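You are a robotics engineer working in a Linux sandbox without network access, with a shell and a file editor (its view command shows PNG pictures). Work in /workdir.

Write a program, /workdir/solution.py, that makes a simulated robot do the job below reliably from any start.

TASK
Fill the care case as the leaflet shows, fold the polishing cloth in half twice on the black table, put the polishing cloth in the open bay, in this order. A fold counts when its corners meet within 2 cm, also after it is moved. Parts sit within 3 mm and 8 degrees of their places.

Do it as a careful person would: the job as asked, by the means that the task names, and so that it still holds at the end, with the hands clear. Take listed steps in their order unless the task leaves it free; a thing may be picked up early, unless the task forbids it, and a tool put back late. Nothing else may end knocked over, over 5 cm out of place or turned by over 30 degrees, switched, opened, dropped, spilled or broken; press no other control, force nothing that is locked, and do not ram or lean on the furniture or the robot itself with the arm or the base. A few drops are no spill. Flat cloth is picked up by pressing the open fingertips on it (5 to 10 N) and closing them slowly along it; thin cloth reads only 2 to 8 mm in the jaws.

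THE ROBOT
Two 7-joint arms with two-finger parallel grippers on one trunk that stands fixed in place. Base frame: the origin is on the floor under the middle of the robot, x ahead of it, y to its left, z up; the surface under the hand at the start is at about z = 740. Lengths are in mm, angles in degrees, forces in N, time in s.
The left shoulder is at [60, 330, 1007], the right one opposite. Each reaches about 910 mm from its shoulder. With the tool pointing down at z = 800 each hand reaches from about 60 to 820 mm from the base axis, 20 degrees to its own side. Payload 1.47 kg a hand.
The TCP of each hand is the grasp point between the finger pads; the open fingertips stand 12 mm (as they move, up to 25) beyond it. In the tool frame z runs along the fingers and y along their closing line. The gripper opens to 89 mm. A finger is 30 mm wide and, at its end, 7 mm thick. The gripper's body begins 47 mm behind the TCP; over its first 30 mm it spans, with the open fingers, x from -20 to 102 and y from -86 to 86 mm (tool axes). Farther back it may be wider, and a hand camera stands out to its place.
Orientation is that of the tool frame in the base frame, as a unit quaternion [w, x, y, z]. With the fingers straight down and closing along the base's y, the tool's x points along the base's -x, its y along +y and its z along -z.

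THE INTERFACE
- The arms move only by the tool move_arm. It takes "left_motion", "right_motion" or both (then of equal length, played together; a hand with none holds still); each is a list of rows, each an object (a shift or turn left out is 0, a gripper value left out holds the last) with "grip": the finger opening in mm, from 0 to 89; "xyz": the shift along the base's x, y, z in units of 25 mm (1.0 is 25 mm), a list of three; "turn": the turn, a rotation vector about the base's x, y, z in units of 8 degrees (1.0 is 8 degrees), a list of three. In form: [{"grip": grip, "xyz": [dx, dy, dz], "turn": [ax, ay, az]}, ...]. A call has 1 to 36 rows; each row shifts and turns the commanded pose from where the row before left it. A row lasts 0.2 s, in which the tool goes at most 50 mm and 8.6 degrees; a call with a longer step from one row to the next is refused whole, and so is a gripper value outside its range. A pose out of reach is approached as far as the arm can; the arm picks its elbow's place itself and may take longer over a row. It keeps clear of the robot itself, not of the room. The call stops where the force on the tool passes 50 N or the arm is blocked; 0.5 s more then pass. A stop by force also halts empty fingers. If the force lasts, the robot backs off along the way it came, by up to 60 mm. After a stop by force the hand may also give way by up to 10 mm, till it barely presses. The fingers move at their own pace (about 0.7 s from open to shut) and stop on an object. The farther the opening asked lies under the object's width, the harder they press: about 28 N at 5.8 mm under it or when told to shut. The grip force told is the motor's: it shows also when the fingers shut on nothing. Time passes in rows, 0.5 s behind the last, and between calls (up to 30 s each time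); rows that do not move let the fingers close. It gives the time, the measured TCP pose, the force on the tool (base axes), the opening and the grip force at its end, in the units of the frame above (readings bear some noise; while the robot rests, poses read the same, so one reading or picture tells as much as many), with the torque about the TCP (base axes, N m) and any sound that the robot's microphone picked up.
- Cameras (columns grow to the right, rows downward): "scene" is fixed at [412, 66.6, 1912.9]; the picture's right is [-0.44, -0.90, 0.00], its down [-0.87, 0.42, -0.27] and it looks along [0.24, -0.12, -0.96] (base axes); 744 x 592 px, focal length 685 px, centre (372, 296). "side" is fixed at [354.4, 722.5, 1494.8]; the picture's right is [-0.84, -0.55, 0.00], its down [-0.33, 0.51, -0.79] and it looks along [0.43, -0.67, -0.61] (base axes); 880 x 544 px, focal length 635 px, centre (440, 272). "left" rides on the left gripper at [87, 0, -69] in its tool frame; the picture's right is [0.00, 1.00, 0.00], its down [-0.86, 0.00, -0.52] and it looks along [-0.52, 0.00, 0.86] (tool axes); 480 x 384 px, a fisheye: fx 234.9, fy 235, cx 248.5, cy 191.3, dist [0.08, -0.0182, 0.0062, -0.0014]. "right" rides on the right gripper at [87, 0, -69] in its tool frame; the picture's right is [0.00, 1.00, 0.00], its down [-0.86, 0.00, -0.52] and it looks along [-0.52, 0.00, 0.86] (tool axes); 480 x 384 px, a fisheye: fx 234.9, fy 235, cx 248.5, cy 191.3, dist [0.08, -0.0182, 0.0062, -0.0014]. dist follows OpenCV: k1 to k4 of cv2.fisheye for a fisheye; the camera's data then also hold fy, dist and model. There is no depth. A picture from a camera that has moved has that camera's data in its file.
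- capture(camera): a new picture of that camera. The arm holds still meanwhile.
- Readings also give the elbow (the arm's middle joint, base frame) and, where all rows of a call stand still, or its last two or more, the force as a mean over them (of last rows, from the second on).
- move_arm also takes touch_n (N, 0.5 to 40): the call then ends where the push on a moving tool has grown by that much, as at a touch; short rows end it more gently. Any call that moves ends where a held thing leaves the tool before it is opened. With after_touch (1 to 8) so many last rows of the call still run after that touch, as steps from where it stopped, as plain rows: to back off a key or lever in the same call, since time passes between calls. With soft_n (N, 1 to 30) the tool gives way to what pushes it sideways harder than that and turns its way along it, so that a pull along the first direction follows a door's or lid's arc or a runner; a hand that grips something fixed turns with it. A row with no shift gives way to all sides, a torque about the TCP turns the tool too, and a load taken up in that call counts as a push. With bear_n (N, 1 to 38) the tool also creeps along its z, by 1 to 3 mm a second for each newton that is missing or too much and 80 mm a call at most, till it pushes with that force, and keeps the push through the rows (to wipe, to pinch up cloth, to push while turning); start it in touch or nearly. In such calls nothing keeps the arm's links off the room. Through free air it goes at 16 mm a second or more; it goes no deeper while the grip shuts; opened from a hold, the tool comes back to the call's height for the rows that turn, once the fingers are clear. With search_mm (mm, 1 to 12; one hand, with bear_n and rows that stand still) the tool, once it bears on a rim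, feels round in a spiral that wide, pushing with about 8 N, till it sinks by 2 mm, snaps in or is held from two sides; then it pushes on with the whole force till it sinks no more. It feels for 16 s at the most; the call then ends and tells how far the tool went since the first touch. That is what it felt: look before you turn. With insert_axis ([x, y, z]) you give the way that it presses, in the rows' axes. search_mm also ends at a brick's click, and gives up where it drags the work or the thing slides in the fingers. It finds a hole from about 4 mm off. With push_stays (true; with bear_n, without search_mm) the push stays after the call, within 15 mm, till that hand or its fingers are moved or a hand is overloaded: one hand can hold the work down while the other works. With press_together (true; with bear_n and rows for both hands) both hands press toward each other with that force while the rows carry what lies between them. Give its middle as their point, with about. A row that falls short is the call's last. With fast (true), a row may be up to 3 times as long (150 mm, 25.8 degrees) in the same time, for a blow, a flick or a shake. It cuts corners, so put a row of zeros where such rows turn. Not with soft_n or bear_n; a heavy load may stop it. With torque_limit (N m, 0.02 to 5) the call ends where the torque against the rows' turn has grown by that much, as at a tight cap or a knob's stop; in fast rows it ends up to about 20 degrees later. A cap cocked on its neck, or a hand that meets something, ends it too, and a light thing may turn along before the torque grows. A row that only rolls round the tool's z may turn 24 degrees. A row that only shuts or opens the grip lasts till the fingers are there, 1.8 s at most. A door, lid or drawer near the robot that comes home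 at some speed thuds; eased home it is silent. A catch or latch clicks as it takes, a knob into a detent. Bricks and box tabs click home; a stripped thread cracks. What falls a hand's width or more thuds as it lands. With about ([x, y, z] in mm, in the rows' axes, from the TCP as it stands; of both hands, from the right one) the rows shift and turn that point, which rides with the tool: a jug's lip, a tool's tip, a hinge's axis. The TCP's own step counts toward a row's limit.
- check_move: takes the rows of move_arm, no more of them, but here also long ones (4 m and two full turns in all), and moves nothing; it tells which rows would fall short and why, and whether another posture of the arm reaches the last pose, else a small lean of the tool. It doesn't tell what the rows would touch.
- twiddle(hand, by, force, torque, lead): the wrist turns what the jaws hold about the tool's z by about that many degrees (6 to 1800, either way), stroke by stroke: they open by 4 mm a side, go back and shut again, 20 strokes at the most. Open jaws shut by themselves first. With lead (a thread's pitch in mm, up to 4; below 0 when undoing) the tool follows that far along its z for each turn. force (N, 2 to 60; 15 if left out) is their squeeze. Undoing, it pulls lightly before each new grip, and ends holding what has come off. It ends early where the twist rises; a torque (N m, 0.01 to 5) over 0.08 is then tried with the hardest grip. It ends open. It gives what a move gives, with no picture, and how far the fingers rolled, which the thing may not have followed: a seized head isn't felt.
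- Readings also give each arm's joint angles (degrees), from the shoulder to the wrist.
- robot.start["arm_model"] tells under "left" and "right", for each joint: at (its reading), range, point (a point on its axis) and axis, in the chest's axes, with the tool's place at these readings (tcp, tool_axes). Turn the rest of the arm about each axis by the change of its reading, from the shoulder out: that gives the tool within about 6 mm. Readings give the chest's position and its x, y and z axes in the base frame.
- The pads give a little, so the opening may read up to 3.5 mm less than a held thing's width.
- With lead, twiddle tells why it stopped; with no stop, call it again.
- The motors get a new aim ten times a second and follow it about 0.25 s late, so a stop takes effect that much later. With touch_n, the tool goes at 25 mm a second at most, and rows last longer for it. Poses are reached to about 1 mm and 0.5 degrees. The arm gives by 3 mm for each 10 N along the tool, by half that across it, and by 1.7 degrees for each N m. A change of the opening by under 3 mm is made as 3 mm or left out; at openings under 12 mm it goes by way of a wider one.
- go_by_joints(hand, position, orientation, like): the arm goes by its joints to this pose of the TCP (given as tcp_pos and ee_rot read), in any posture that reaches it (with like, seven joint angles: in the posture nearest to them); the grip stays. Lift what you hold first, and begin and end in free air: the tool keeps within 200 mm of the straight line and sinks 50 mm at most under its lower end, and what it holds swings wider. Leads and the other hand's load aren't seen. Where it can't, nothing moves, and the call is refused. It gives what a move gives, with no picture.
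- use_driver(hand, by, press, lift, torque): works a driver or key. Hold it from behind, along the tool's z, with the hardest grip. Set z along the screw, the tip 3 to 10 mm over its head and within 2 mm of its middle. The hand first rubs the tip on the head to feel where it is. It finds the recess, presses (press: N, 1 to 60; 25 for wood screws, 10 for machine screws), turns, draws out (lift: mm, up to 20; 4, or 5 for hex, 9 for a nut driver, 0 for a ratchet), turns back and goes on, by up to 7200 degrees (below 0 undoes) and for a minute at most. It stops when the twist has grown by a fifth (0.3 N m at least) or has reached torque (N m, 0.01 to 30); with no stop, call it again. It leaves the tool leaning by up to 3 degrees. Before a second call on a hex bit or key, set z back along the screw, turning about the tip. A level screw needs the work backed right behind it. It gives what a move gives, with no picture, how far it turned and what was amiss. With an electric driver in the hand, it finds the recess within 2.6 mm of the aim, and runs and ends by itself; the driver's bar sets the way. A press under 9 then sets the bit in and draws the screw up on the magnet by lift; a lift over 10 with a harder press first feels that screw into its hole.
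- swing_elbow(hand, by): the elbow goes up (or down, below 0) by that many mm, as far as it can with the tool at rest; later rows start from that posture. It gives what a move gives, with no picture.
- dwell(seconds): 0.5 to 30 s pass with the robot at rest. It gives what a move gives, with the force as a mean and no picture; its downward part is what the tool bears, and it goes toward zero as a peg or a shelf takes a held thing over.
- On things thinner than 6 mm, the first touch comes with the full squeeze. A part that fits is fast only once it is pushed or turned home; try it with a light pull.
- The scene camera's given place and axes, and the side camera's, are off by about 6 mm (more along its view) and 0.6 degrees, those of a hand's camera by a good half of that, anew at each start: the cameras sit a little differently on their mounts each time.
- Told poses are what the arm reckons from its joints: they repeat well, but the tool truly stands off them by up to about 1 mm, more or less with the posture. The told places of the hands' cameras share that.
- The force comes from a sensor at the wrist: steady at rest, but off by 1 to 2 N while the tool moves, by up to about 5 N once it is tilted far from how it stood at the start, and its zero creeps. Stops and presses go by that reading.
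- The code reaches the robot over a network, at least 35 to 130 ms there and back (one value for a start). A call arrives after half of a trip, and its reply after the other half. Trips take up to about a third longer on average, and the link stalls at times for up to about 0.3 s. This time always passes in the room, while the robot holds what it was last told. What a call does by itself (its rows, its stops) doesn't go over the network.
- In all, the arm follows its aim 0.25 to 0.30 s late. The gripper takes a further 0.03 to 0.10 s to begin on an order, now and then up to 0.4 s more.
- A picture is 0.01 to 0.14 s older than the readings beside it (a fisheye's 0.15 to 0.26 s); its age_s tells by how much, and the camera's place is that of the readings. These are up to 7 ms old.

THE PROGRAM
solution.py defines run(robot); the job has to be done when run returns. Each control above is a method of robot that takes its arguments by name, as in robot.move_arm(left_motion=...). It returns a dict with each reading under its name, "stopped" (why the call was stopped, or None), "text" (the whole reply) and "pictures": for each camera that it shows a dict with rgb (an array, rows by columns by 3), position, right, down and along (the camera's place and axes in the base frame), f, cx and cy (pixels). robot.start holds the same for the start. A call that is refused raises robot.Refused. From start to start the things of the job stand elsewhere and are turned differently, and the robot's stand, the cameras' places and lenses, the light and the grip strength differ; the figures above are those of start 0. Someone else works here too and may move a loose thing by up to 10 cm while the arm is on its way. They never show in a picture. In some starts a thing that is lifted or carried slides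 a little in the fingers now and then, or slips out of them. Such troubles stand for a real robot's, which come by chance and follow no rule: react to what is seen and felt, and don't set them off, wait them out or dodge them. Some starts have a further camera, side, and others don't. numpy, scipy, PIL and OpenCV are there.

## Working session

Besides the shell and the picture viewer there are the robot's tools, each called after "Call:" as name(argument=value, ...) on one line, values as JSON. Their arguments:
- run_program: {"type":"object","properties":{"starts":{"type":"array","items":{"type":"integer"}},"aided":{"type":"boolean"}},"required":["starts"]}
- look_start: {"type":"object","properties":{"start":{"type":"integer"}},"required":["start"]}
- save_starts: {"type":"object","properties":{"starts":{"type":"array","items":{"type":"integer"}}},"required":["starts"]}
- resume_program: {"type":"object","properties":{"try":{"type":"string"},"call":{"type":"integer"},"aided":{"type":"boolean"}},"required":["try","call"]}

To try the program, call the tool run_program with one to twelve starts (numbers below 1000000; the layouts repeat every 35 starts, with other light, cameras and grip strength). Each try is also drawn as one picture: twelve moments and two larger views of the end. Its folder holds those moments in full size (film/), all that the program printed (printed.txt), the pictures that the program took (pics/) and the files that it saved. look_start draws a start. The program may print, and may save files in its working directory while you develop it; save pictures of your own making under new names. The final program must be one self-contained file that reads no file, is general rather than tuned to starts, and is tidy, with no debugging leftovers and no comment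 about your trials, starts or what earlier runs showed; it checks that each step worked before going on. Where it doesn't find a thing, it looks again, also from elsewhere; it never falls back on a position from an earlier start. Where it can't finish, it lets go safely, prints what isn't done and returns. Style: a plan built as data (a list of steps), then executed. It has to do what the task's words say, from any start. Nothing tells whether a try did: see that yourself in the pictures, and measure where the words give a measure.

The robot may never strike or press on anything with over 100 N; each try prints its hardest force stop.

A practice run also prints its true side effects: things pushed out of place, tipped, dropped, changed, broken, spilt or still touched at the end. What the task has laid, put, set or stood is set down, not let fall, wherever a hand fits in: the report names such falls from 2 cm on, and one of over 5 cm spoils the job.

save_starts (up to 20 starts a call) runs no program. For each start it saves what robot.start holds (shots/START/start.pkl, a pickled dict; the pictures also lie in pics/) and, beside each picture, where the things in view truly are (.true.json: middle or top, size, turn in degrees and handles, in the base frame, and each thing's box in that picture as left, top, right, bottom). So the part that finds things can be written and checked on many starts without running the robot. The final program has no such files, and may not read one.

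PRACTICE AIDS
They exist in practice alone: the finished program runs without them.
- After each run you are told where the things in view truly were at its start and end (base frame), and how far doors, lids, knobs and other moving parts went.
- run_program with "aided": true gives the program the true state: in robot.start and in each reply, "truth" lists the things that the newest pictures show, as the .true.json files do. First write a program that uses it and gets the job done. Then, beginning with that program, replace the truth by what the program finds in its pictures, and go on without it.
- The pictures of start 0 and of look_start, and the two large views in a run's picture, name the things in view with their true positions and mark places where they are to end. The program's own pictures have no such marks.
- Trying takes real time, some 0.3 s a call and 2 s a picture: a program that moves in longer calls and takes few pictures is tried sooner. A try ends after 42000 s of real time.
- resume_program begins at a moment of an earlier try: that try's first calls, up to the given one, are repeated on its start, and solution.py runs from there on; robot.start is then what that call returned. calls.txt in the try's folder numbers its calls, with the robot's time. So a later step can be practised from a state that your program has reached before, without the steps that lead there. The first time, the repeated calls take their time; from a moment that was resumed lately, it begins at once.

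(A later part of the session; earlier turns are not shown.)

```bash
cd /workdir; cat src/c_sight2.py src/d_bench.py
```

```text
# ---------------------------------------------------------------- seeing the parts

# Colours as logarithms of brightness, red over green and green over blue: lower and upper bounds.
PAINTS = {"blue": ((-1.6, -3.0, -3.0), (1.4, -0.1, -0.22)),
          "pale": ((0.3, -0.16, -0.18), (3.0, 0.2, 0.3)),
          "brown": ((-2.0, 0.2, 0.05), (0.0, 2.0, 1.2)),
          "black": ((-4.0, -0.3, -0.3), (0.45, 0.3, 0.3)),
          "lime": ((0.4, -0.5, 0.25), (3.0, 0.02, 3.0)),
          "brass": ((-1.6, 0.03, 0.3), (3.0, 0.42, 3.0)),
          "amber": ((-0.5, 0.0, 0.35), (2.0, 0.42, 3.0)),
          "green": ((-1.2, -3.0, 0.03), (2.0, -0.22, 0.9))}
LEAST_LIKENESS = 0.3


@dataclass(frozen=True)
class Placement:
    """Where a part's middle is and how it is turned; its own z points to its top."""
    pos: np.ndarray
    rot: Rotation

    @property
    def up(self):
        return self.rot.apply([0.0, 0.0, 1.0])

    @property
    def tilt(self):
        return float(np.degrees(np.arccos(np.clip(self.up[2], -1.0, 1.0))))

    def to_room(self, local):
        return self.pos + local @ self.rot.as_matrix().T

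    def nudged(self, by):
        return Placement(self.pos + by[:3], Rotation.from_rotvec(by[3:], degrees=True) * self.rot)


@dataclass(frozen=True)
class Part:
    """A part as a stack of painted bands (from and to a height, from and to a half width), with its pocket."""
    name: str
    pocket: tuple
    bands: tuple
    grip_height: float
    long: float = 0.0

    @property
    def height(self):
        return max(band[1] for band in self.bands)

    @cached_property
    def half(self):
        radius = max(band[2] for band in self.bands)
        return np.array([self.long or radius, radius])

    def ring(self, height, radius, count=24):
        ways = heading(np.arange(count) * 360.0 / count).T
        if self.long:
            ways = ways / np.abs(ways).max(1, keepdims=True)
        return at(ways * (self.half + radius - self.half[1]), height - self.height / 2)

    @cached_property
    def hulls(self):
        return np.array([np.concatenate([self.ring(z0, r0), self.ring(z1, r1)]) for z0, z1, r0, r1, _ in self.bands])

    @cached_property
    def skin(self):
        return np.concatenate([self.ring(z0 + share * (z1 - z0), r0 + share * (r1 - r0), 32) for z0, z1, r0, r1, _ in self.bands
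                               for share in np.linspace(0.0, 1.0, 2 + int((z1 - z0) / 10.0))])

    def resting(self, xy, level, yaw=0.0, tilt=0.0):
        """The part on a level support: upright, on its side or upside down."""
        rot = Rotation.from_euler("xz", [tilt, yaw], degrees=True)
        return Placement(at(xy, level - rot.apply(self.skin)[:, 2].min()), rot)

    def seated(self, case):
        return self.resting(case.to_room(self.pocket), FLOOR_Z, case.yaw)


# In the order of the leaflet, each with its pocket's place in the case.
PARTS = [
    Part("wash bottle", (-70.0, 130.0), ((0, 22, 17, 17, "blue"), (22, 62, 17, 17, "pale"), (62, 68, 17, 17, "blue"),
                                         (68, 78, 17, 11, "blue"), (78, 97.9, 11, 11, "pale"),
                                         (97.9, 98, 11, 11, "pale")), 44.0),
    Part("drops vial", (-79.8, 66.2), ((0, 14, 11, 11, "brown"), (14, 38, 11, 11, "pale"), (38, 42, 11, 11, "brown"),
                                       (42, 48, 11, 8, "brown"), (48, 59.9, 9, 9, "black"),
                                       (59.9, 60, 9, 9, "black")), 26.0),
    Part("bubble level", (0.0, 130.0), ((0, 31.8, 21, 21, "brass"), (31.8, 31.9, 20.5, 20.5, "brass"),
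                                        (31.9, 32, 17, 17, "lime")), 19.0),
    Part("singles adapter", (70.0, 130.0), ((0, 22, 19, 19, "pale"), (22, 27, 19, 11, "pale"), (27, 37.8, 11, 11, "pale"),
                                            (37.8, 37.9, 10.5, 10.5, "pale"), (37.9, 38, 3.5, 3.5, "black")), 28.0),
    Part("putty pot", (78.0, 66.2), ((0, 6, 14, 14, "pale"), (6, 24, 14, 14, "amber"), (24, 39.9, 14, 14, "pale"),
                                     (39.9, 40, 14, 14, "pale")), 27.0),
    Part("groove brush", (0.0, 66.2), ((0, 10, 12, 12, "black"), (10, 37.9, 13, 13, "green"),
                                       (37.9, 38, 12, 12, "green")), 26.0, long=40.0)]


class Sight:
    """A picture with a map of each paint in it."""

    def __init__(self, view):
        self.view = view
        self.colours = cv2.GaussianBlur(tinted(view), (0, 0), 0.6) + 0.05
        red, green, blue = cv2.split(np.log(self.colours))
        tones = (green, red - green, green - blue)
        self.paints = {name: np.clip(0.5 + np.min([np.minimum(tone - a, b - tone) / soft for tone, a, b, soft
                                                   in zip(tones, low, high, (0.3, 0.12, 0.12))], 0), 0.0, 1.0)
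                       for name, (low, high) in PAINTS.items()}


class Window:
    """The piece of a picture about a part, enlarged to so many mm to the pixel."""

    def __init__(self, sight, part, middle, play, cell):
        self.part, self.view = part, sight.view
        self.zoom = self.view.focal[0] / norm(middle - self.view.pos) / cell
        side = int(2.0 * (np.hypot(part.half[0], part.height / 2) + play + 6.0) / cell)
        self.corner = self.view.project(middle) - side / 2 / self.zoom
        warp = np.column_stack([np.eye(2), -self.corner]) * self.zoom
        paints = {name: cv2.warpAffine(paint, warp, (side, side), borderValue=1.0) for name, paint in sight.paints.items()}
        around = np.max([paints[name] for name in ("blue", "pale", "lime", "green")]
                        + [0.6 * paints[band[4]] for band in part.bands if band[4] != "black"], 0)
        self.paints = np.stack([paints[band[4]].ravel() for band in part.bands] + [around.ravel()])
        self.shades = cv2.warpAffine(np.sqrt(sight.colours), warp, (side, side)).reshape(-1, 3)
        self.weights = np.array([0.3 if band[4] == "black" else 1.0 for band in part.bands])
        self.halo, self.side = disc(4.0 / cell), side

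    def draw(self, placement):
        """The pixels that the part and a halo around it cover, and for each its band; the halo comes last."""
        part = self.part
        pixels = (self.view.project(placement.to_room(part.hulls)) - self.corner) * self.zoom
        eye = (self.view.pos - placement.pos) @ placement.up + part.height / 2
        drawn = np.zeros((self.side, self.side), np.uint8)
        for i in np.argsort([-max(band[0] - eye, eye - band[1]) for band in part.bands]):
            cv2.fillConvexPoly(drawn, cv2.convexHull((pixels[i] * 16).astype(np.int32)), int(i) + 1, shift=4)
        covered = np.flatnonzero(cv2.dilate(drawn, self.halo))
        return covered, (drawn.ravel()[covered].astype(int) - 1) % len(self.paints)

    def likeness(self, placement):
        """From 0 to 1: how well each band shows its paint, and the surroundings do not."""
        covered, bands = self.draw(placement)
        sizes = np.bincount(bands, minlength=len(self.paints))
        shares = np.bincount(bands, self.paints[bands, covered], len(sizes)) / np.maximum(sizes, 1)
        weights = self.weights * np.sqrt(sizes[:-1])
        return float(np.exp(np.log(0.05 + 0.95 * shares[:-1]) @ weights / max(weights.sum(), 1e-9)) * (1.0 - shares[-1]))

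    def contrast(self, placement):
        """How much of the picture's variation the part's bands account for."""
        covered, bands = self.draw(placement)
        shades = self.shades[covered]
        sizes = np.maximum(np.bincount(bands), 1)
        within = (shades ** 2).sum() - sum((np.bincount(bands, shade) ** 2 / sizes).sum() for shade in shades.T)
        return -within / max(len(covered), 1)


def climb(score, placement, freedoms, steps):
    """Shift and turn a placement along these freedoms, in ever smaller steps, while its score rises."""
    best = score(placement)
    for step in steps:
        for _ in range(6):
            before = best
            for nudge in np.diag([1.0, 1.0, 1.0, 1.5, 1.5, 1.5])[list(freedoms)] * step:
                for tried in (placement.nudged(nudge), placement.nudged(-nudge)):
                    value = score(tried)
                    if value > best:
                        best, placement = value, tried
                        break
            if best == before:
                break
    return best, placement


def level_freedoms(part, placement):
    return (0, 1, 5) if part.long or 20.0 < placement.tilt < 160.0 else (0, 1)


def sharpen(sight, part, placement, play=8.0):
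    """Fit a part near where it is expected. Returns its likeness there and its placement."""
    freedoms = level_freedoms(part, placement)
    window = Window(sight, part, placement.pos, 2.0 * play, 1.0)
    placement = climb(window.likeness, placement, freedoms, (play / 2, play / 4, 1.0))[1]
    fine = Window(sight, part, placement.pos, 3.0, 0.4)
    placement = climb(fine.contrast, placement, freedoms, (0.8, 0.4, 0.2))[1]
    return window.likeness(placement), placement


def likely_placements(sight, room, part, tilt):
    """The places where a picture may show the part at this tilt, each with its likeness."""
    grid = Grid([room.near + 355.0, (room.left + room.right) / 2], np.array([355.0, 660.0]), 4.0)
    middles = at(grid.xy, part.resting([0.0, 0.0], TABLE_Z, 0.0, tilt).pos[2])
    spread = (part.half.sum() + part.height / 4) / 4.0 / grid.cell
    names = ["black", *({band[4] for band in part.bands} - {"black"})]
    maps = sight.view.sample(middles, np.dstack([sight.paints[name] for name in names]))
    near, wide = (cv2.GaussianBlur(maps, (0, 0), k * spread) for k in (1.0, 2.5))
    hints = np.sqrt(np.maximum(near - wide, 0.0))[..., 1:].sum(-1) * (0.3 + wide[..., 0]) * sight.view.shows(middles)
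    peaks = (hints == ndimage.maximum_filter(hints, 9)) & (hints > 0.05) & (room.inside(grid.xy) > 0.0)
    spots = middles[peaks][np.argsort(-hints[peaks])]
    spots = spots[room.off_leaflet(np.linspace(spots, sight.view.pos, 60)).min(0, initial=99.0) > 0.0]
    yaws = range(0, 360, 30) if tilt == 90.0 else range(0, 180, 20) if part.long else [0.0]
    for xy in spots[:12, :2]:
        guesses = [part.resting(xy, room.support(xy, part), yaw, tilt) for yaw in yaws]
        window = Window(sight, part, guesses[0].pos, 30.0, 1.5)
        for guess in sorted(guesses, key=window.likeness)[-2:]:
            yield climb(window.likeness, guess, level_freedoms(part, guess), (6.0, 3.0, 1.5))


def spot_parts(sight, room, tilts, known):
    """Each part that a picture shows at one of its tilts; of two that claim one spot, the likelier gets it."""
    claims = [(1.0, placement, part) for part, placement in known.items()]
    claims += [(*find, part) for part, own in tilts.items() for tilt in own
               for find in likely_placements(sight, room, part, tilt)]
    found, taken = {}, []
    for likeness, placement, part in sorted(claims, key=lambda claim: -claim[0]):
        shape = cv2.convexHull(sight.view.project(placement.to_room(part.skin)).astype(np.float32))
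        free = all(cv2.intersectConvexConvex(shape, other)[0] < 0.4 * min(area(shape), area(other)) for other in taken)
        if likeness > LEAST_LIKENESS and part not in found and free:
            found[part] = (likeness, placement)
            taken.append(shape)
    return {part: find for part, find in found.items() if part not in known}


def triangulate(sights, part, placement):
    """Fit a part whose height and tilt are not known in several pictures. Returns its likeness and its placement."""
    ray = np.append(unit(sights[0].view.pos - placement.pos), np.zeros(3))
    windows = [Window(sight, part, placement.pos + 25.0 * ray[:3], 45.0, 1.2) for sight in sights]

    def likeness(tried):
        return np.prod([window.likeness(tried) for window in windows]) ** (1.0 / len(windows))

    start = max((placement.nudged(rise * ray) for rise in range(-24, 72, 4)), key=likeness)
    best, placement = climb(likeness, start, range(6), (6.0, 3.0, 1.5, 0.7))
    if not part.long:
        turn = Rotation.from_euler("xz", [placement.tilt, bearing(placement.up) + 90.0], degrees=True)
        placement = Placement(placement.pos, turn)
    return best, placement


# ---------------------------------------------------------------- the work place

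INSERT_MIDDLE = np.array([0.0, 100.0, INSERT_Z])
CLEAR_Z = 865.0


def rim_points(case):
    """Points along the upper edges of the case's walls and of the divider."""
    edges = [np.linspace([-CASE_HALF[0], y], [CASE_HALF[0], y], 50) for y in DIVIDER_Y + np.array([-0.5, 0.5]) * CASE_WALL]
    for half in (CASE_HALF, CASE_HALF - CASE_WALL):
        corners = half * [[1, 1], [-1, 1], [-1, -1], [1, -1], [1, 1]]
        edges += [np.linspace(a, b, 70) for a, b in itertools.pairwise(corners)]
    return case.to_room(at(np.concatenate(edges), RIM_Z))


def heap_points(outline):
    """Points over a heap of cloth with this outline, which rises toward its middle."""
    grid = Grid(box_around(outline)[0].xy, 320.0, 10.0)
    inside = cv2.fillPoly(np.zeros(grid.shape, np.uint8), [np.round(grid.pixel(outline)).astype(np.int32)], 1)
    depth = cv2.distanceTransform(inside, cv2.DIST_L2, 3) * grid.cell
    return at(grid.xy, TABLE_Z + np.minimum(1.3 * depth, 58.0))[inside > 0]


class Bench:
    """The robot at the table: what it knows of the room, and ways for the hands that keep clear of it."""

    def __init__(self, robot):
        self.body = Body(robot)
        self.room = None
        self.things = {}
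        self.seated = []
        self.scene_error = np.zeros(3)

    @property
    def missing(self):
        return [part for part in PARTS if part not in self.seated]

    def overlook(self):
        self.body.park()
        view = self.body.look("scene")
        view.pos -= self.scene_error
        return view

    def find_case(self):
        """Find the case, and with it how the right hand's camera truly sits on its mount."""
        body = self.body
        view = self.overlook()
        room = find_room(view)
        room.case = rough = find_case(view, room)
        if rough is None:
            raise Trouble("the case is not in view")
        body.mount["right"] = np.zeros(6)
        target = rough.to_room(INSERT_MIDDLE)
        views = [body.look_from("right", body.viewpoint("right", target, 270.0))]
        near = slide_to_insert(views[0], rough)
        target = near.to_room(INSERT_MIDDLE)
        for turn, distance in ((100.0, 240.0), (0.0, 215.0), (-100.0, 240.0)):
            views.append(body.look_from("right", body.viewpoint("right", target, distance,
                                                                body.outward("right", target) + turn)))
        case, mount, seen = fit_case(views, near, self.missing, calibrate=True)
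        if seen < 0.35:
            raise Trouble("the case's edges do not fit its pictures")
        shift = case.xy - rough.xy
        room.near += shift[0]
        room.leaflet = room.leaflet and Frame(room.leaflet.xy + shift, room.leaflet.yaw)
        self.scene_error -= at(shift, 0.0)
        body.mount["right"], self.room = mount, room
        self.note_case(case)

    def note_case(self, case):
        self.room.case, self.things["case"] = case, rim_points(case)
        for part in self.seated:
            self.things[part] = part.seated(case).to_room(part.skin)

    def case_is_in_place(self, view):
        """Fit the case in a picture of the right hand's; false if it is no longer about where it was."""
        case, _, seen = fit_case([view], self.room.case, self.missing)
        if seen > 0.25:
            self.note_case(case)
        return seen > 0.25

    def clearance(self, pose, gap, but=()):
        """How near a hand at this pose comes to the leaflet or to any thing on the table."""
        points = np.concatenate([p for name, p in self.things.items() if name not in but])
        return min(hand_clearance(pose, gap, points), self.room.off_leaflet(hand_points(pose, gap)).min() - 15.0)

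    def stances(self, hand, tip, yaws, gap, most_lean=30):
        """The poses that set both fingertips down about a place, the least awkward first.

        The hand leans only about its closing line, so that both fingers stay equally low.
        """
        out = self.body.outward(hand, tip)
        choices = sorted((rank * 4.0 + abs(lean) + abs(wrap(yaw - out)) / 40.0, out + wrap(yaw - out), lean)
                         for rank, yaw in yaws for lean in range(-most_lean, most_lean + 1, 3))
        for _, yaw, lean in choices:
            pose = Pose.by_tip(tip, yaw, lean * heading(yaw), gap).raised(15.0 * np.sin(np.radians(abs(lean))))
            if (self.body.reaches(hand, pose) and self.body.spans(hand, pose.raised(25.0))
                    and self.clearance(pose, gap) > 3.0):
                yield pose

    def fly(self, hand, pose, gap):
        """Take an empty hand to a pose above the things; by way of a safe height unless it is close by."""
        body = self.body
        here = body.aim[hand]
        way = [pose]
        if min(self.clearance(here.toward(pose, share), OPEN) for share in np.linspace(0.0, 1.0, 25)) < 8.0 or (
                norm(here.pos[:2] - pose.pos[:2]) > 60.0):
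            way = [body.lifted(hand, p, max(CLEAR_Z - p.tip()[2], 0.0)) for p in (here, pose)] + way
        body.move({hand: way}, grip=gap)

    def approach(self, poses, gap, height=CLEAR_Z):
        """Bring the hands over these poses at a safe height, then straight down to just above them."""
        body = self.body
        body.rise(poses, height)
        body.move({h: [body.lifted(h, p, height - p.tip()[2]), p.raised(25.0)] for h, p in poses.items()}, grip=gap)
        body.move({h: p.raised(4.0) for h, p in poses.items()}, speed=80.0)
        for hand, pose in poses.items():
            body.trim(hand, pose.raised(4.0), 1.5)
```

```bash
cd /workdir; cat src/e_parts.py
```

```text
# ---------------------------------------------------------------- the parts

STEEP_PITCHES = [0, 8, -8, 16, -16, 24, -24]
ALL_PITCHES = STEEP_PITCHES + [sign * pitch for pitch in (35, 50, 60, 70, 90, 115, 150, 165, 180) for sign in (1, -1)]
LETTING_GO = 5.0


@dataclass(frozen=True)
class Grip:
    """A way to hold a part: the angle from its downward axis to the fingers, and whether by the ends of its length."""
    part: Part
    pitch: float
    by_ends: bool = False

    @property
    def from_above(self):
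        return abs(self.pitch) < 45.0

    @property
    def width(self):
        if self.from_above and not self.by_ends:
            return 2.0 * next(band[3] for band in self.part.bands if band[1] > self.part.grip_height + 2.0)
        return 2.0 * self.part.half[0 if self.by_ends else 1]

    def poses(self, placement, yaw_near):
        """The hand's poses all round the part at which its closing line is about level."""
        part = self.part
        spins = np.arange(0.0, 360.0, 180.0 if part.long else 15.0) + 90.0 * self.by_ends
        spot = placement.to_room([0.0, 0.0, part.grip_height - part.height / 2 if self.from_above else 1.0])
        depth = (0.0 if self.from_above else min(6.0, part.half[1] - 9.0)) - tip_length(self.width)
        for spin in spins:
            rot = placement.rot * Rotation.from_euler("xyz", [180.0, self.pitch, spin], degrees=True)
            _, closing, finger = rot.as_matrix().T
            if abs(closing[2]) < (0.45 if part.long else 0.2) and finger[2] < -0.3:
                yield Pose.of(spot + depth * finger, rot, yaw_near)


@dataclass(frozen=True)
class Stance:
    """A hand's pose at a part, how far its fingers open there, and how far it must stay above that pose."""
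    cost: float
    pose: Pose
    gap: float
    short: float
    placement: Placement


@dataclass(frozen=True)
class Transfer:
    hand: str
    grip: Grip
    pick: Stance
    put: Stance
    into_case: bool


class Kit:
    """Finds the parts and brings them into their pockets."""

    def __init__(self, bench):
        self.bench, self.body = bench, bench.body
        self.places = {}
        self.doubts = []
        self.heap = np.zeros((0, 3))
        self.lost_at = None
        self.holding = None

    # -- looking

    def note(self, part, placement):
        self.places[part] = placement
        self.bench.things[part] = placement.to_room(part.skin)

    def forget(self, part):
        self.places.pop(part, None)
        self.bench.things.pop(part, None)

    def scan(self, view, wanted=None):
        """Note the parts that a picture shows; the wanted one may also have fallen over."""
        bench, sight = self.bench, Sight(view)
        found = spot_parts(sight, bench.room, {p: (0.0, 90.0, 180.0) if p is wanted else (0.0,) for p in bench.missing},
                           {part: part.seated(bench.room.case) for part in bench.seated})
        for part, (likeness, placement) in list(found.items()):
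            before = self.places.get(part)
            if any(p is part and norm(pos - placement.pos) < 30.0 for p, pos in self.doubts) and likeness < 0.6:
                del found[part]
            elif before is None or likeness > 0.65 or (view.shows(before.pos) and (part is wanted or likeness > 0.45)):
                self.note(part, placement)
        return sight, found

    def views_of_table(self):
        """Pictures from the scene camera and from the hands, first of where a part was lost."""
        body, room = self.body, self.bench.room
        spots = [(np.array([room.near + ahead, room.left - aside]), 400.0) for aside in range(210, 1200, 290)
                 for ahead in (130.0, 340.0)]
        if self.lost_at is not None:
            spots = [(self.lost_at, 330.0)] + sorted(spots, key=lambda spot: norm(spot[0] - self.lost_at))
        for i, (xy, distance) in enumerate(spots):
            if i == (self.lost_at is not None):
                yield self.bench.overlook()
            hand = "left" if xy[1] > 0.0 else "right"
            pose = body.viewpoint(hand, at(xy, TABLE_Z), distance)
            if body.spans(hand, pose) and self.bench.clearance(pose, OPEN) > 10.0:
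                body.park([OTHER[hand]])
                yield body.look_from(hand, pose)

    def take_stock(self):
        """Find the heap of cloth and the parts, before anything is carried past them."""
        for i, view in enumerate(itertools.islice(self.views_of_table(), 7)):
            self.scan(view)
            outline, _ = find_cloth(view, self.bench.room, TABLE_Z + 12.0, 3.0)
            if i == 0 and outline is not None:
                self.heap = heap_points(outline)
            if i >= 2 and len(self.places) == len(self.bench.missing):
                break

    def search(self, part):
        for view in self.views_of_table():
            self.scan(view, part)
            if part in self.places:
                return
        self.doubts = []
        raise Trouble(f"the {part.name} is nowhere to be seen")

    def measure(self, hand, part, pose):
        """Look closely from a pose. Returns whether the part is there and now known well enough to be taken."""
        body, room, expected = self.body, self.bench.room, self.places[part]
        sight, found = self.scan(body.look_from(hand, pose), part)
        if part in found and norm(found[part][1].pos - expected.pos) > 45.0:
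            return False
        likeness, placement = sharpen(sight, part, found[part][1] if part in found else expected)
        on_table = room.case.outside(placement.pos, CASE_HALF) > 10.0 and self.off_heap(placement.pos) > 5.0
        if not (on_table and placement.tilt < 1.0 and likeness > 0.5):
            out = body.outward(hand, placement.pos)
            aside = body.viewpoint(hand, placement.pos, 260.0, pose.yaw - np.copysign(110.0, pose.yaw - out))
            if self.bench.clearance(aside, OPEN) > 10.0:
                likeness, placement = triangulate([sight, Sight(body.look_from(hand, aside))], part, placement)
        if likeness < LEAST_LIKENESS:
            self.doubts.append((part, expected.pos))
            self.lost_at = expected.pos[:2]
            self.forget(part)
            return False
        self.note(part, placement)
        return True

    def off_heap(self, xy):
        return np.linalg.norm(self.heap[:, :2] - xy[..., None, :2], axis=-1).min(-1, initial=999.0)

    # -- planning

    def stance(self, hand, grip, placement, taking):
        """The least awkward pose for taking or for leaving a part, or None."""
        body, bench, part = self.body, self.bench, grip.part
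        out = body.outward(hand, placement.pos)
        support = bench.room.support(placement.pos[:2], part)
        sunk = support == FLOOR_Z and bench.room.case.to_local(placement.pos)[1] > DIVIDER_Y
        options = ([(24.0, 0.0, 0.0), (12.0, 0.0, 2.0), (6.0, 0.0, 4.0), (6.0, 5.0, 7.0)] if taking else
                   [(LETTING_GO, short, short / 3.0) for short in (0.0, 3.0, 6.0, 9.0)[:4 if sunk else 1]])
        found = []
        for pose in grip.poses(placement, out):
            if not (body.reaches(hand, pose) and body.spans(hand, pose.raised(125.0))):
                continue
            for wider, short, cost in options:
                gap, low = min(grip.width + wider, OPEN), pose.raised(short)
                room = min(bench.clearance(p, gap, [part]) for p in (low, low.raised(30.0)))
                if room > 1.2 and hand_points(low, grip.width)[:, 2].min() > (INSERT_Z if sunk else support) + 0.8:
                    cost += (norm(pose.lean) / 10.0 + abs(pose.yaw - out) / 70.0 + abs(pose.yaw - body.aim[hand].yaw) / 150.0
                             + max(5.0 - room, 0.0) / 1.5 + max(4.0 - hand_clearance(low, gap, self.heap), 0.0) / 3.0)
                    found.append(Stance(cost, pose, gap, short, placement))
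                    break
        return min(found, key=lambda stance: stance.cost, default=None)

    def free_spots(self, hand, part, near):
        """Places on the bare table, with room all round, that this hand and the right one reach."""
        bench = self.bench
        places = Grid([bench.room.near + 250.0, 0.0], np.array([200.0, 600.0]), 20.0).xy.reshape(-1, 2)
        far = {h: np.linalg.norm(places - self.body.shoulder[h][:2], axis=1) for h in HANDS}
        places = places[bench.room.free(places, 45.0) & (far["right"] > 380.0) & (np.maximum(far["right"], far[hand]) < 675.0)]
        things = np.concatenate([self.heap] + [points[::4] for thing, points in bench.things.items() if thing is not part])
        room = np.minimum(np.linalg.norm(places[:, None] - things[:, :2], axis=-1).min(1), bench.room.inside(places) + 10.0)
        order = np.argsort(np.linalg.norm(places - near[:2], axis=1) + 10.0 * np.maximum(55.0 + part.half[0] - room, 0.0))
        return places[order[room[order] > part.half[0] + 12.0]][:24:8]

    def goals(self, part):
        """Where to take a part, best first: into its pocket, upright within the right hand's reach, or on its side."""
        now = self.places[part]
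        yield "right", STEEP_PITCHES, [part.seated(self.bench.room.case)]
        hands = sorted(HANDS, key=lambda hand: norm(now.pos - self.body.shoulder[hand]))
        for tilt in (0.0, 90.0):
            for hand in hands:
                yield hand, ALL_PITCHES, [part.resting(xy, TABLE_Z, self.body.outward("right", xy) + turn, tilt)
                                          for xy in self.free_spots(hand, part, now.pos)
                                          for turn in ((0.0, 45.0, 90.0, 135.0, 180.0) if tilt or part.long else (0.0,))]

    def plan(self, part):
        for rank, (hand, pitches, goals) in enumerate(self.goals(part)):
            best = (np.inf, None)
            for pitch, by_ends in itertools.product(pitches, (False, True) if part.long and rank else (False,)):
                grip = Grip(part, pitch, by_ends)
                if self.places[part].tilt < 5.0 and abs(pitch) / 5.0 > best[0]:
                    break
                pick = self.stance(hand, grip, self.places[part], True)
                for put in (self.stance(hand, grip, goal, False) for goal in goals) if pick else ():
                    if put and pick.cost + put.cost + 5.0 * by_ends < best[0]:
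                        best = (pick.cost + put.cost + 5.0 * by_ends, Transfer(hand, grip, pick, put, rank == 0))
                        break
            if best[1]:
                return best[1]
        raise Trouble(f"no hand can take the {part.name} where it is")

    # -- handling

    def is_seated(self, part):
        return part in self.bench.seated

    def advance(self, part):
        """Bring a part into its pocket, or to a place from which that can be done."""
        transfer = self.close_in(part)
        self.take(transfer)
        self.carry(transfer)
        if transfer.into_case:
            self.insert(transfer)
        else:
            self.set_down(transfer)

    def hover(self, transfer):
        pose = transfer.pick.pose
        top = self.bench.things[transfer.grip.part][:, 2].max()
        return pose.raised(max(top + 35.0, TABLE_Z + 80.0) - pose.tip(OPEN)[2])

    def close_in(self, part):
        """Bring a hand over the part and measure it from there."""
        body = self.body
        for _ in range(6):
            if part not in self.places:
                self.search(part)
            first = self.plan(part)
            hand, hover = first.hand, self.hover(first)
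            if hand == "right" or not body.apart({"left": hover, "right": body.aim["right"]}):
                body.park([OTHER[hand]])
            elif body.aim["right"].pos[1] > -150.0:
                body.park(["right"])
            self.bench.fly(hand, hover, OPEN)
            if self.measure(hand, part, hover):
                transfer = self.plan(part)
                if transfer.hand == hand:
                    return transfer
        raise Trouble(f"the {part.name} is not where it was seen")

    def take(self, transfer):
        body, hand, grip, pick = self.body, transfer.hand, transfer.grip, transfer.pick
        above = self.hover(transfer).raised(-22.0)
        self.bench.fly(hand, above, pick.gap)
        body.trim(hand, above)
        self.lost_at = pick.pose.pos[:2]
        self.forget(grip.part)
        if body.move({hand: pick.pose.raised(pick.short)}, speed=25.0, touch_n=6.0):
            raise Trouble(f"the hand met something on its way down to the {grip.part.name}")
        body.set_grip(hand, [grip.width - 6.0])
        if abs(body.gap(hand) - grip.width + 1.0) > 3.6:
            raise Trouble(f"the fingers closed without the {grip.part.name}")
        self.holding = transfer

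    def carry(self, transfer):
        """Take the part to just above its goal, no higher than the things on the way ask for."""
        body, bench, hand, pick = self.body, self.bench, transfer.hand, transfer.pick
        start, end = body.aim[hand], transfer.put.pose
        load = (pick.placement.to_room(transfer.grip.part.skin[::5]) - start.pos) @ start.axes
        things = KDTree(np.concatenate([self.heap, *bench.things.values()]))

        def risen(pose, floor):
            return pose.raised(floor - (pose.pos + load @ pose.axes.T)[:, 2].min())

        def clear(pose):
            return (things.query(pose.pos + load @ pose.axes.T)[0].min() > 18.0
                    and bench.clearance(pose, transfer.grip.width) > 3.0)

        shares = np.linspace(0.0, 1.0, 3 + int(max(norm(end.pos - start.pos) / 25.0, abs(end.yaw - start.yaw) / 12.0)))
        for bow in (0.0, 70.0, 140.0):
            way = [start.toward(end, s).shifted([-bow * np.sin(np.pi * s), 0.0, 0.0]) for s in shares]
            floors = np.array([next((z for z in (765.0, 800.0, 828.0, 866.0) if clear(risen(p, z))), np.inf) for p in way])
            if np.isfinite(floors[1:-1]).all():
                break
        floors = ndimage.maximum_filter1d(np.minimum(floors, 866.0), 3)
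        floors = np.minimum(np.maximum.accumulate(floors), np.maximum.accumulate(floors[::-1])[::-1])
        way = [risen(pose, floor) for pose, floor in zip(way, floors)]
        body.move({hand: way[0]}, speed=100.0)
        body.move({hand: way[1:]}, speed=180.0, rest=1)

    def lower(self, hand, pose, above, short=0.0):
        """Lower the held part by touch. Returns how far above the pose the hand has stopped."""
        body = self.body
        body.move({hand: pose.raised(above)}, speed=80.0)
        body.trim(hand, pose.raised(above))
        body.move({hand: pose.raised(short or -5.0)}, speed=25.0, touch_n=4.0)
        return body.measured(hand).pos[2] - pose.pos[2]

    def release(self, transfer):
        body, hand = self.body, transfer.hand
        body.set_grip(hand, [min(transfer.grip.width + LETTING_GO + 8.0 * (not transfer.into_case), OPEN)])
        self.holding = None
        top = transfer.put.placement.to_room(transfer.grip.part.skin)[:, 2].max()
        body.move({hand: body.aim[hand].raised(top + 30.0 - body.aim[hand].tip()[2])}, speed=80.0)

    def set_down(self, transfer):
        self.lower(transfer.hand, transfer.put.pose, 20.0)
        self.release(transfer)
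        self.note(transfer.grip.part, transfer.put.placement)

    def insert(self, transfer):
        """Look at the case once more, lower the part into its pocket, and make sure that it is down."""
        body, bench, part, put = self.body, self.bench, transfer.grip.part, transfer.put
        if not bench.case_is_in_place(body.look("right")):
            self.put_aside()
            bench.find_case()
            return
        goal = part.seated(bench.room.case)
        pose = min(transfer.grip.poses(goal, put.pose.yaw), key=lambda p: abs(p.yaw - put.pose.yaw))
        pose = pose.raised(transfer.pick.short)
        high = self.lower("right", pose, INSERT_Z - FLOOR_Z + 16.0, max(put.short - transfer.pick.short, 0.0))
        for width in (4.0, 9.0):
            if high > max(put.short + 2.5, 2.0 * width - 6.0):
                body.feel_in("right", width, 10.0)
                high = body.measured("right").pos[2] - pose.pos[2]
        self.release(transfer)
        if abs(high) < 2.0 or self.pressed_home(part, pose):
            bench.seated.append(part)
            bench.note_case(bench.room.case)
        else:
            self.note(part, goal.nudged(np.array([0.0, 0.0, INSERT_Z - FLOOR_Z, 0.0, 0.0, 0.0])))

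    def pressed_home(self, part, pose):
        """Press on the part's top with shut fingers. Returns whether it is as low as a seated one."""
        body = self.body
        top = Pose.by_tip(at(self.bench.room.case.to_room(part.pocket), FLOOR_Z + part.height), pose.yaw, pose.lean)
        top = top.raised(min(15.0, part.half[1]) * np.sin(np.radians(norm(pose.lean))))
        body.move({"right": top.raised(26.0)}, speed=80.0, grip=0.0, rest=2)
        body.move({"right": top.raised(-7.0)}, speed=25.0, touch_n=8.0)
        high = body.measured("right").pos[2] - top.pos[2]
        body.move({"right": top.raised(30.0)}, speed=80.0)
        return abs(high) < 3.5

    def put_aside(self):
        """Stand the held part on a free spot of the table."""
        transfer = self.holding
        hand, grip, part = transfer.hand, transfer.grip, transfer.grip.part
        here = self.body.aim[hand]
        goals = [part.resting(xy, TABLE_Z, bearing(transfer.put.placement.rot.apply([1.0, 0.0, 0.0])),
                              transfer.put.placement.tilt) for xy in self.free_spots(hand, part, transfer.pick.pose.pos)]
        put = next(filter(None, (self.stance(hand, grip, goal, False) for goal in goals)), transfer.pick)
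        transfer = replace(transfer, put=put, into_case=False)
        height = CLEAR_Z + 60.0
        self.body.move({hand: [self.body.lifted(hand, p, height - p.tip()[2]) for p in (here, put.pose)]}, speed=180.0)
        self.set_down(transfer)

    def let_go(self):
        """After a trouble: set down a part that is still held, or note where it got lost, and lift the hands."""
        body, transfer = self.body, self.holding
        if transfer and abs(body.gap(transfer.hand) - transfer.grip.width + 1.0) < 3.6 and not body.slipped:
            self.put_aside()
        elif transfer:
            self.lost_at, self.doubts = body.aim[transfer.hand].pos[:2], []
        self.holding = None
        for hand in HANDS:
            if body.aim[hand].tip()[2] < CLEAR_Z - 1.0:
                body.set_grip(hand, [min(body.gap(hand) + 12.0, OPEN)])
                body.rise([hand], CLEAR_Z)
```

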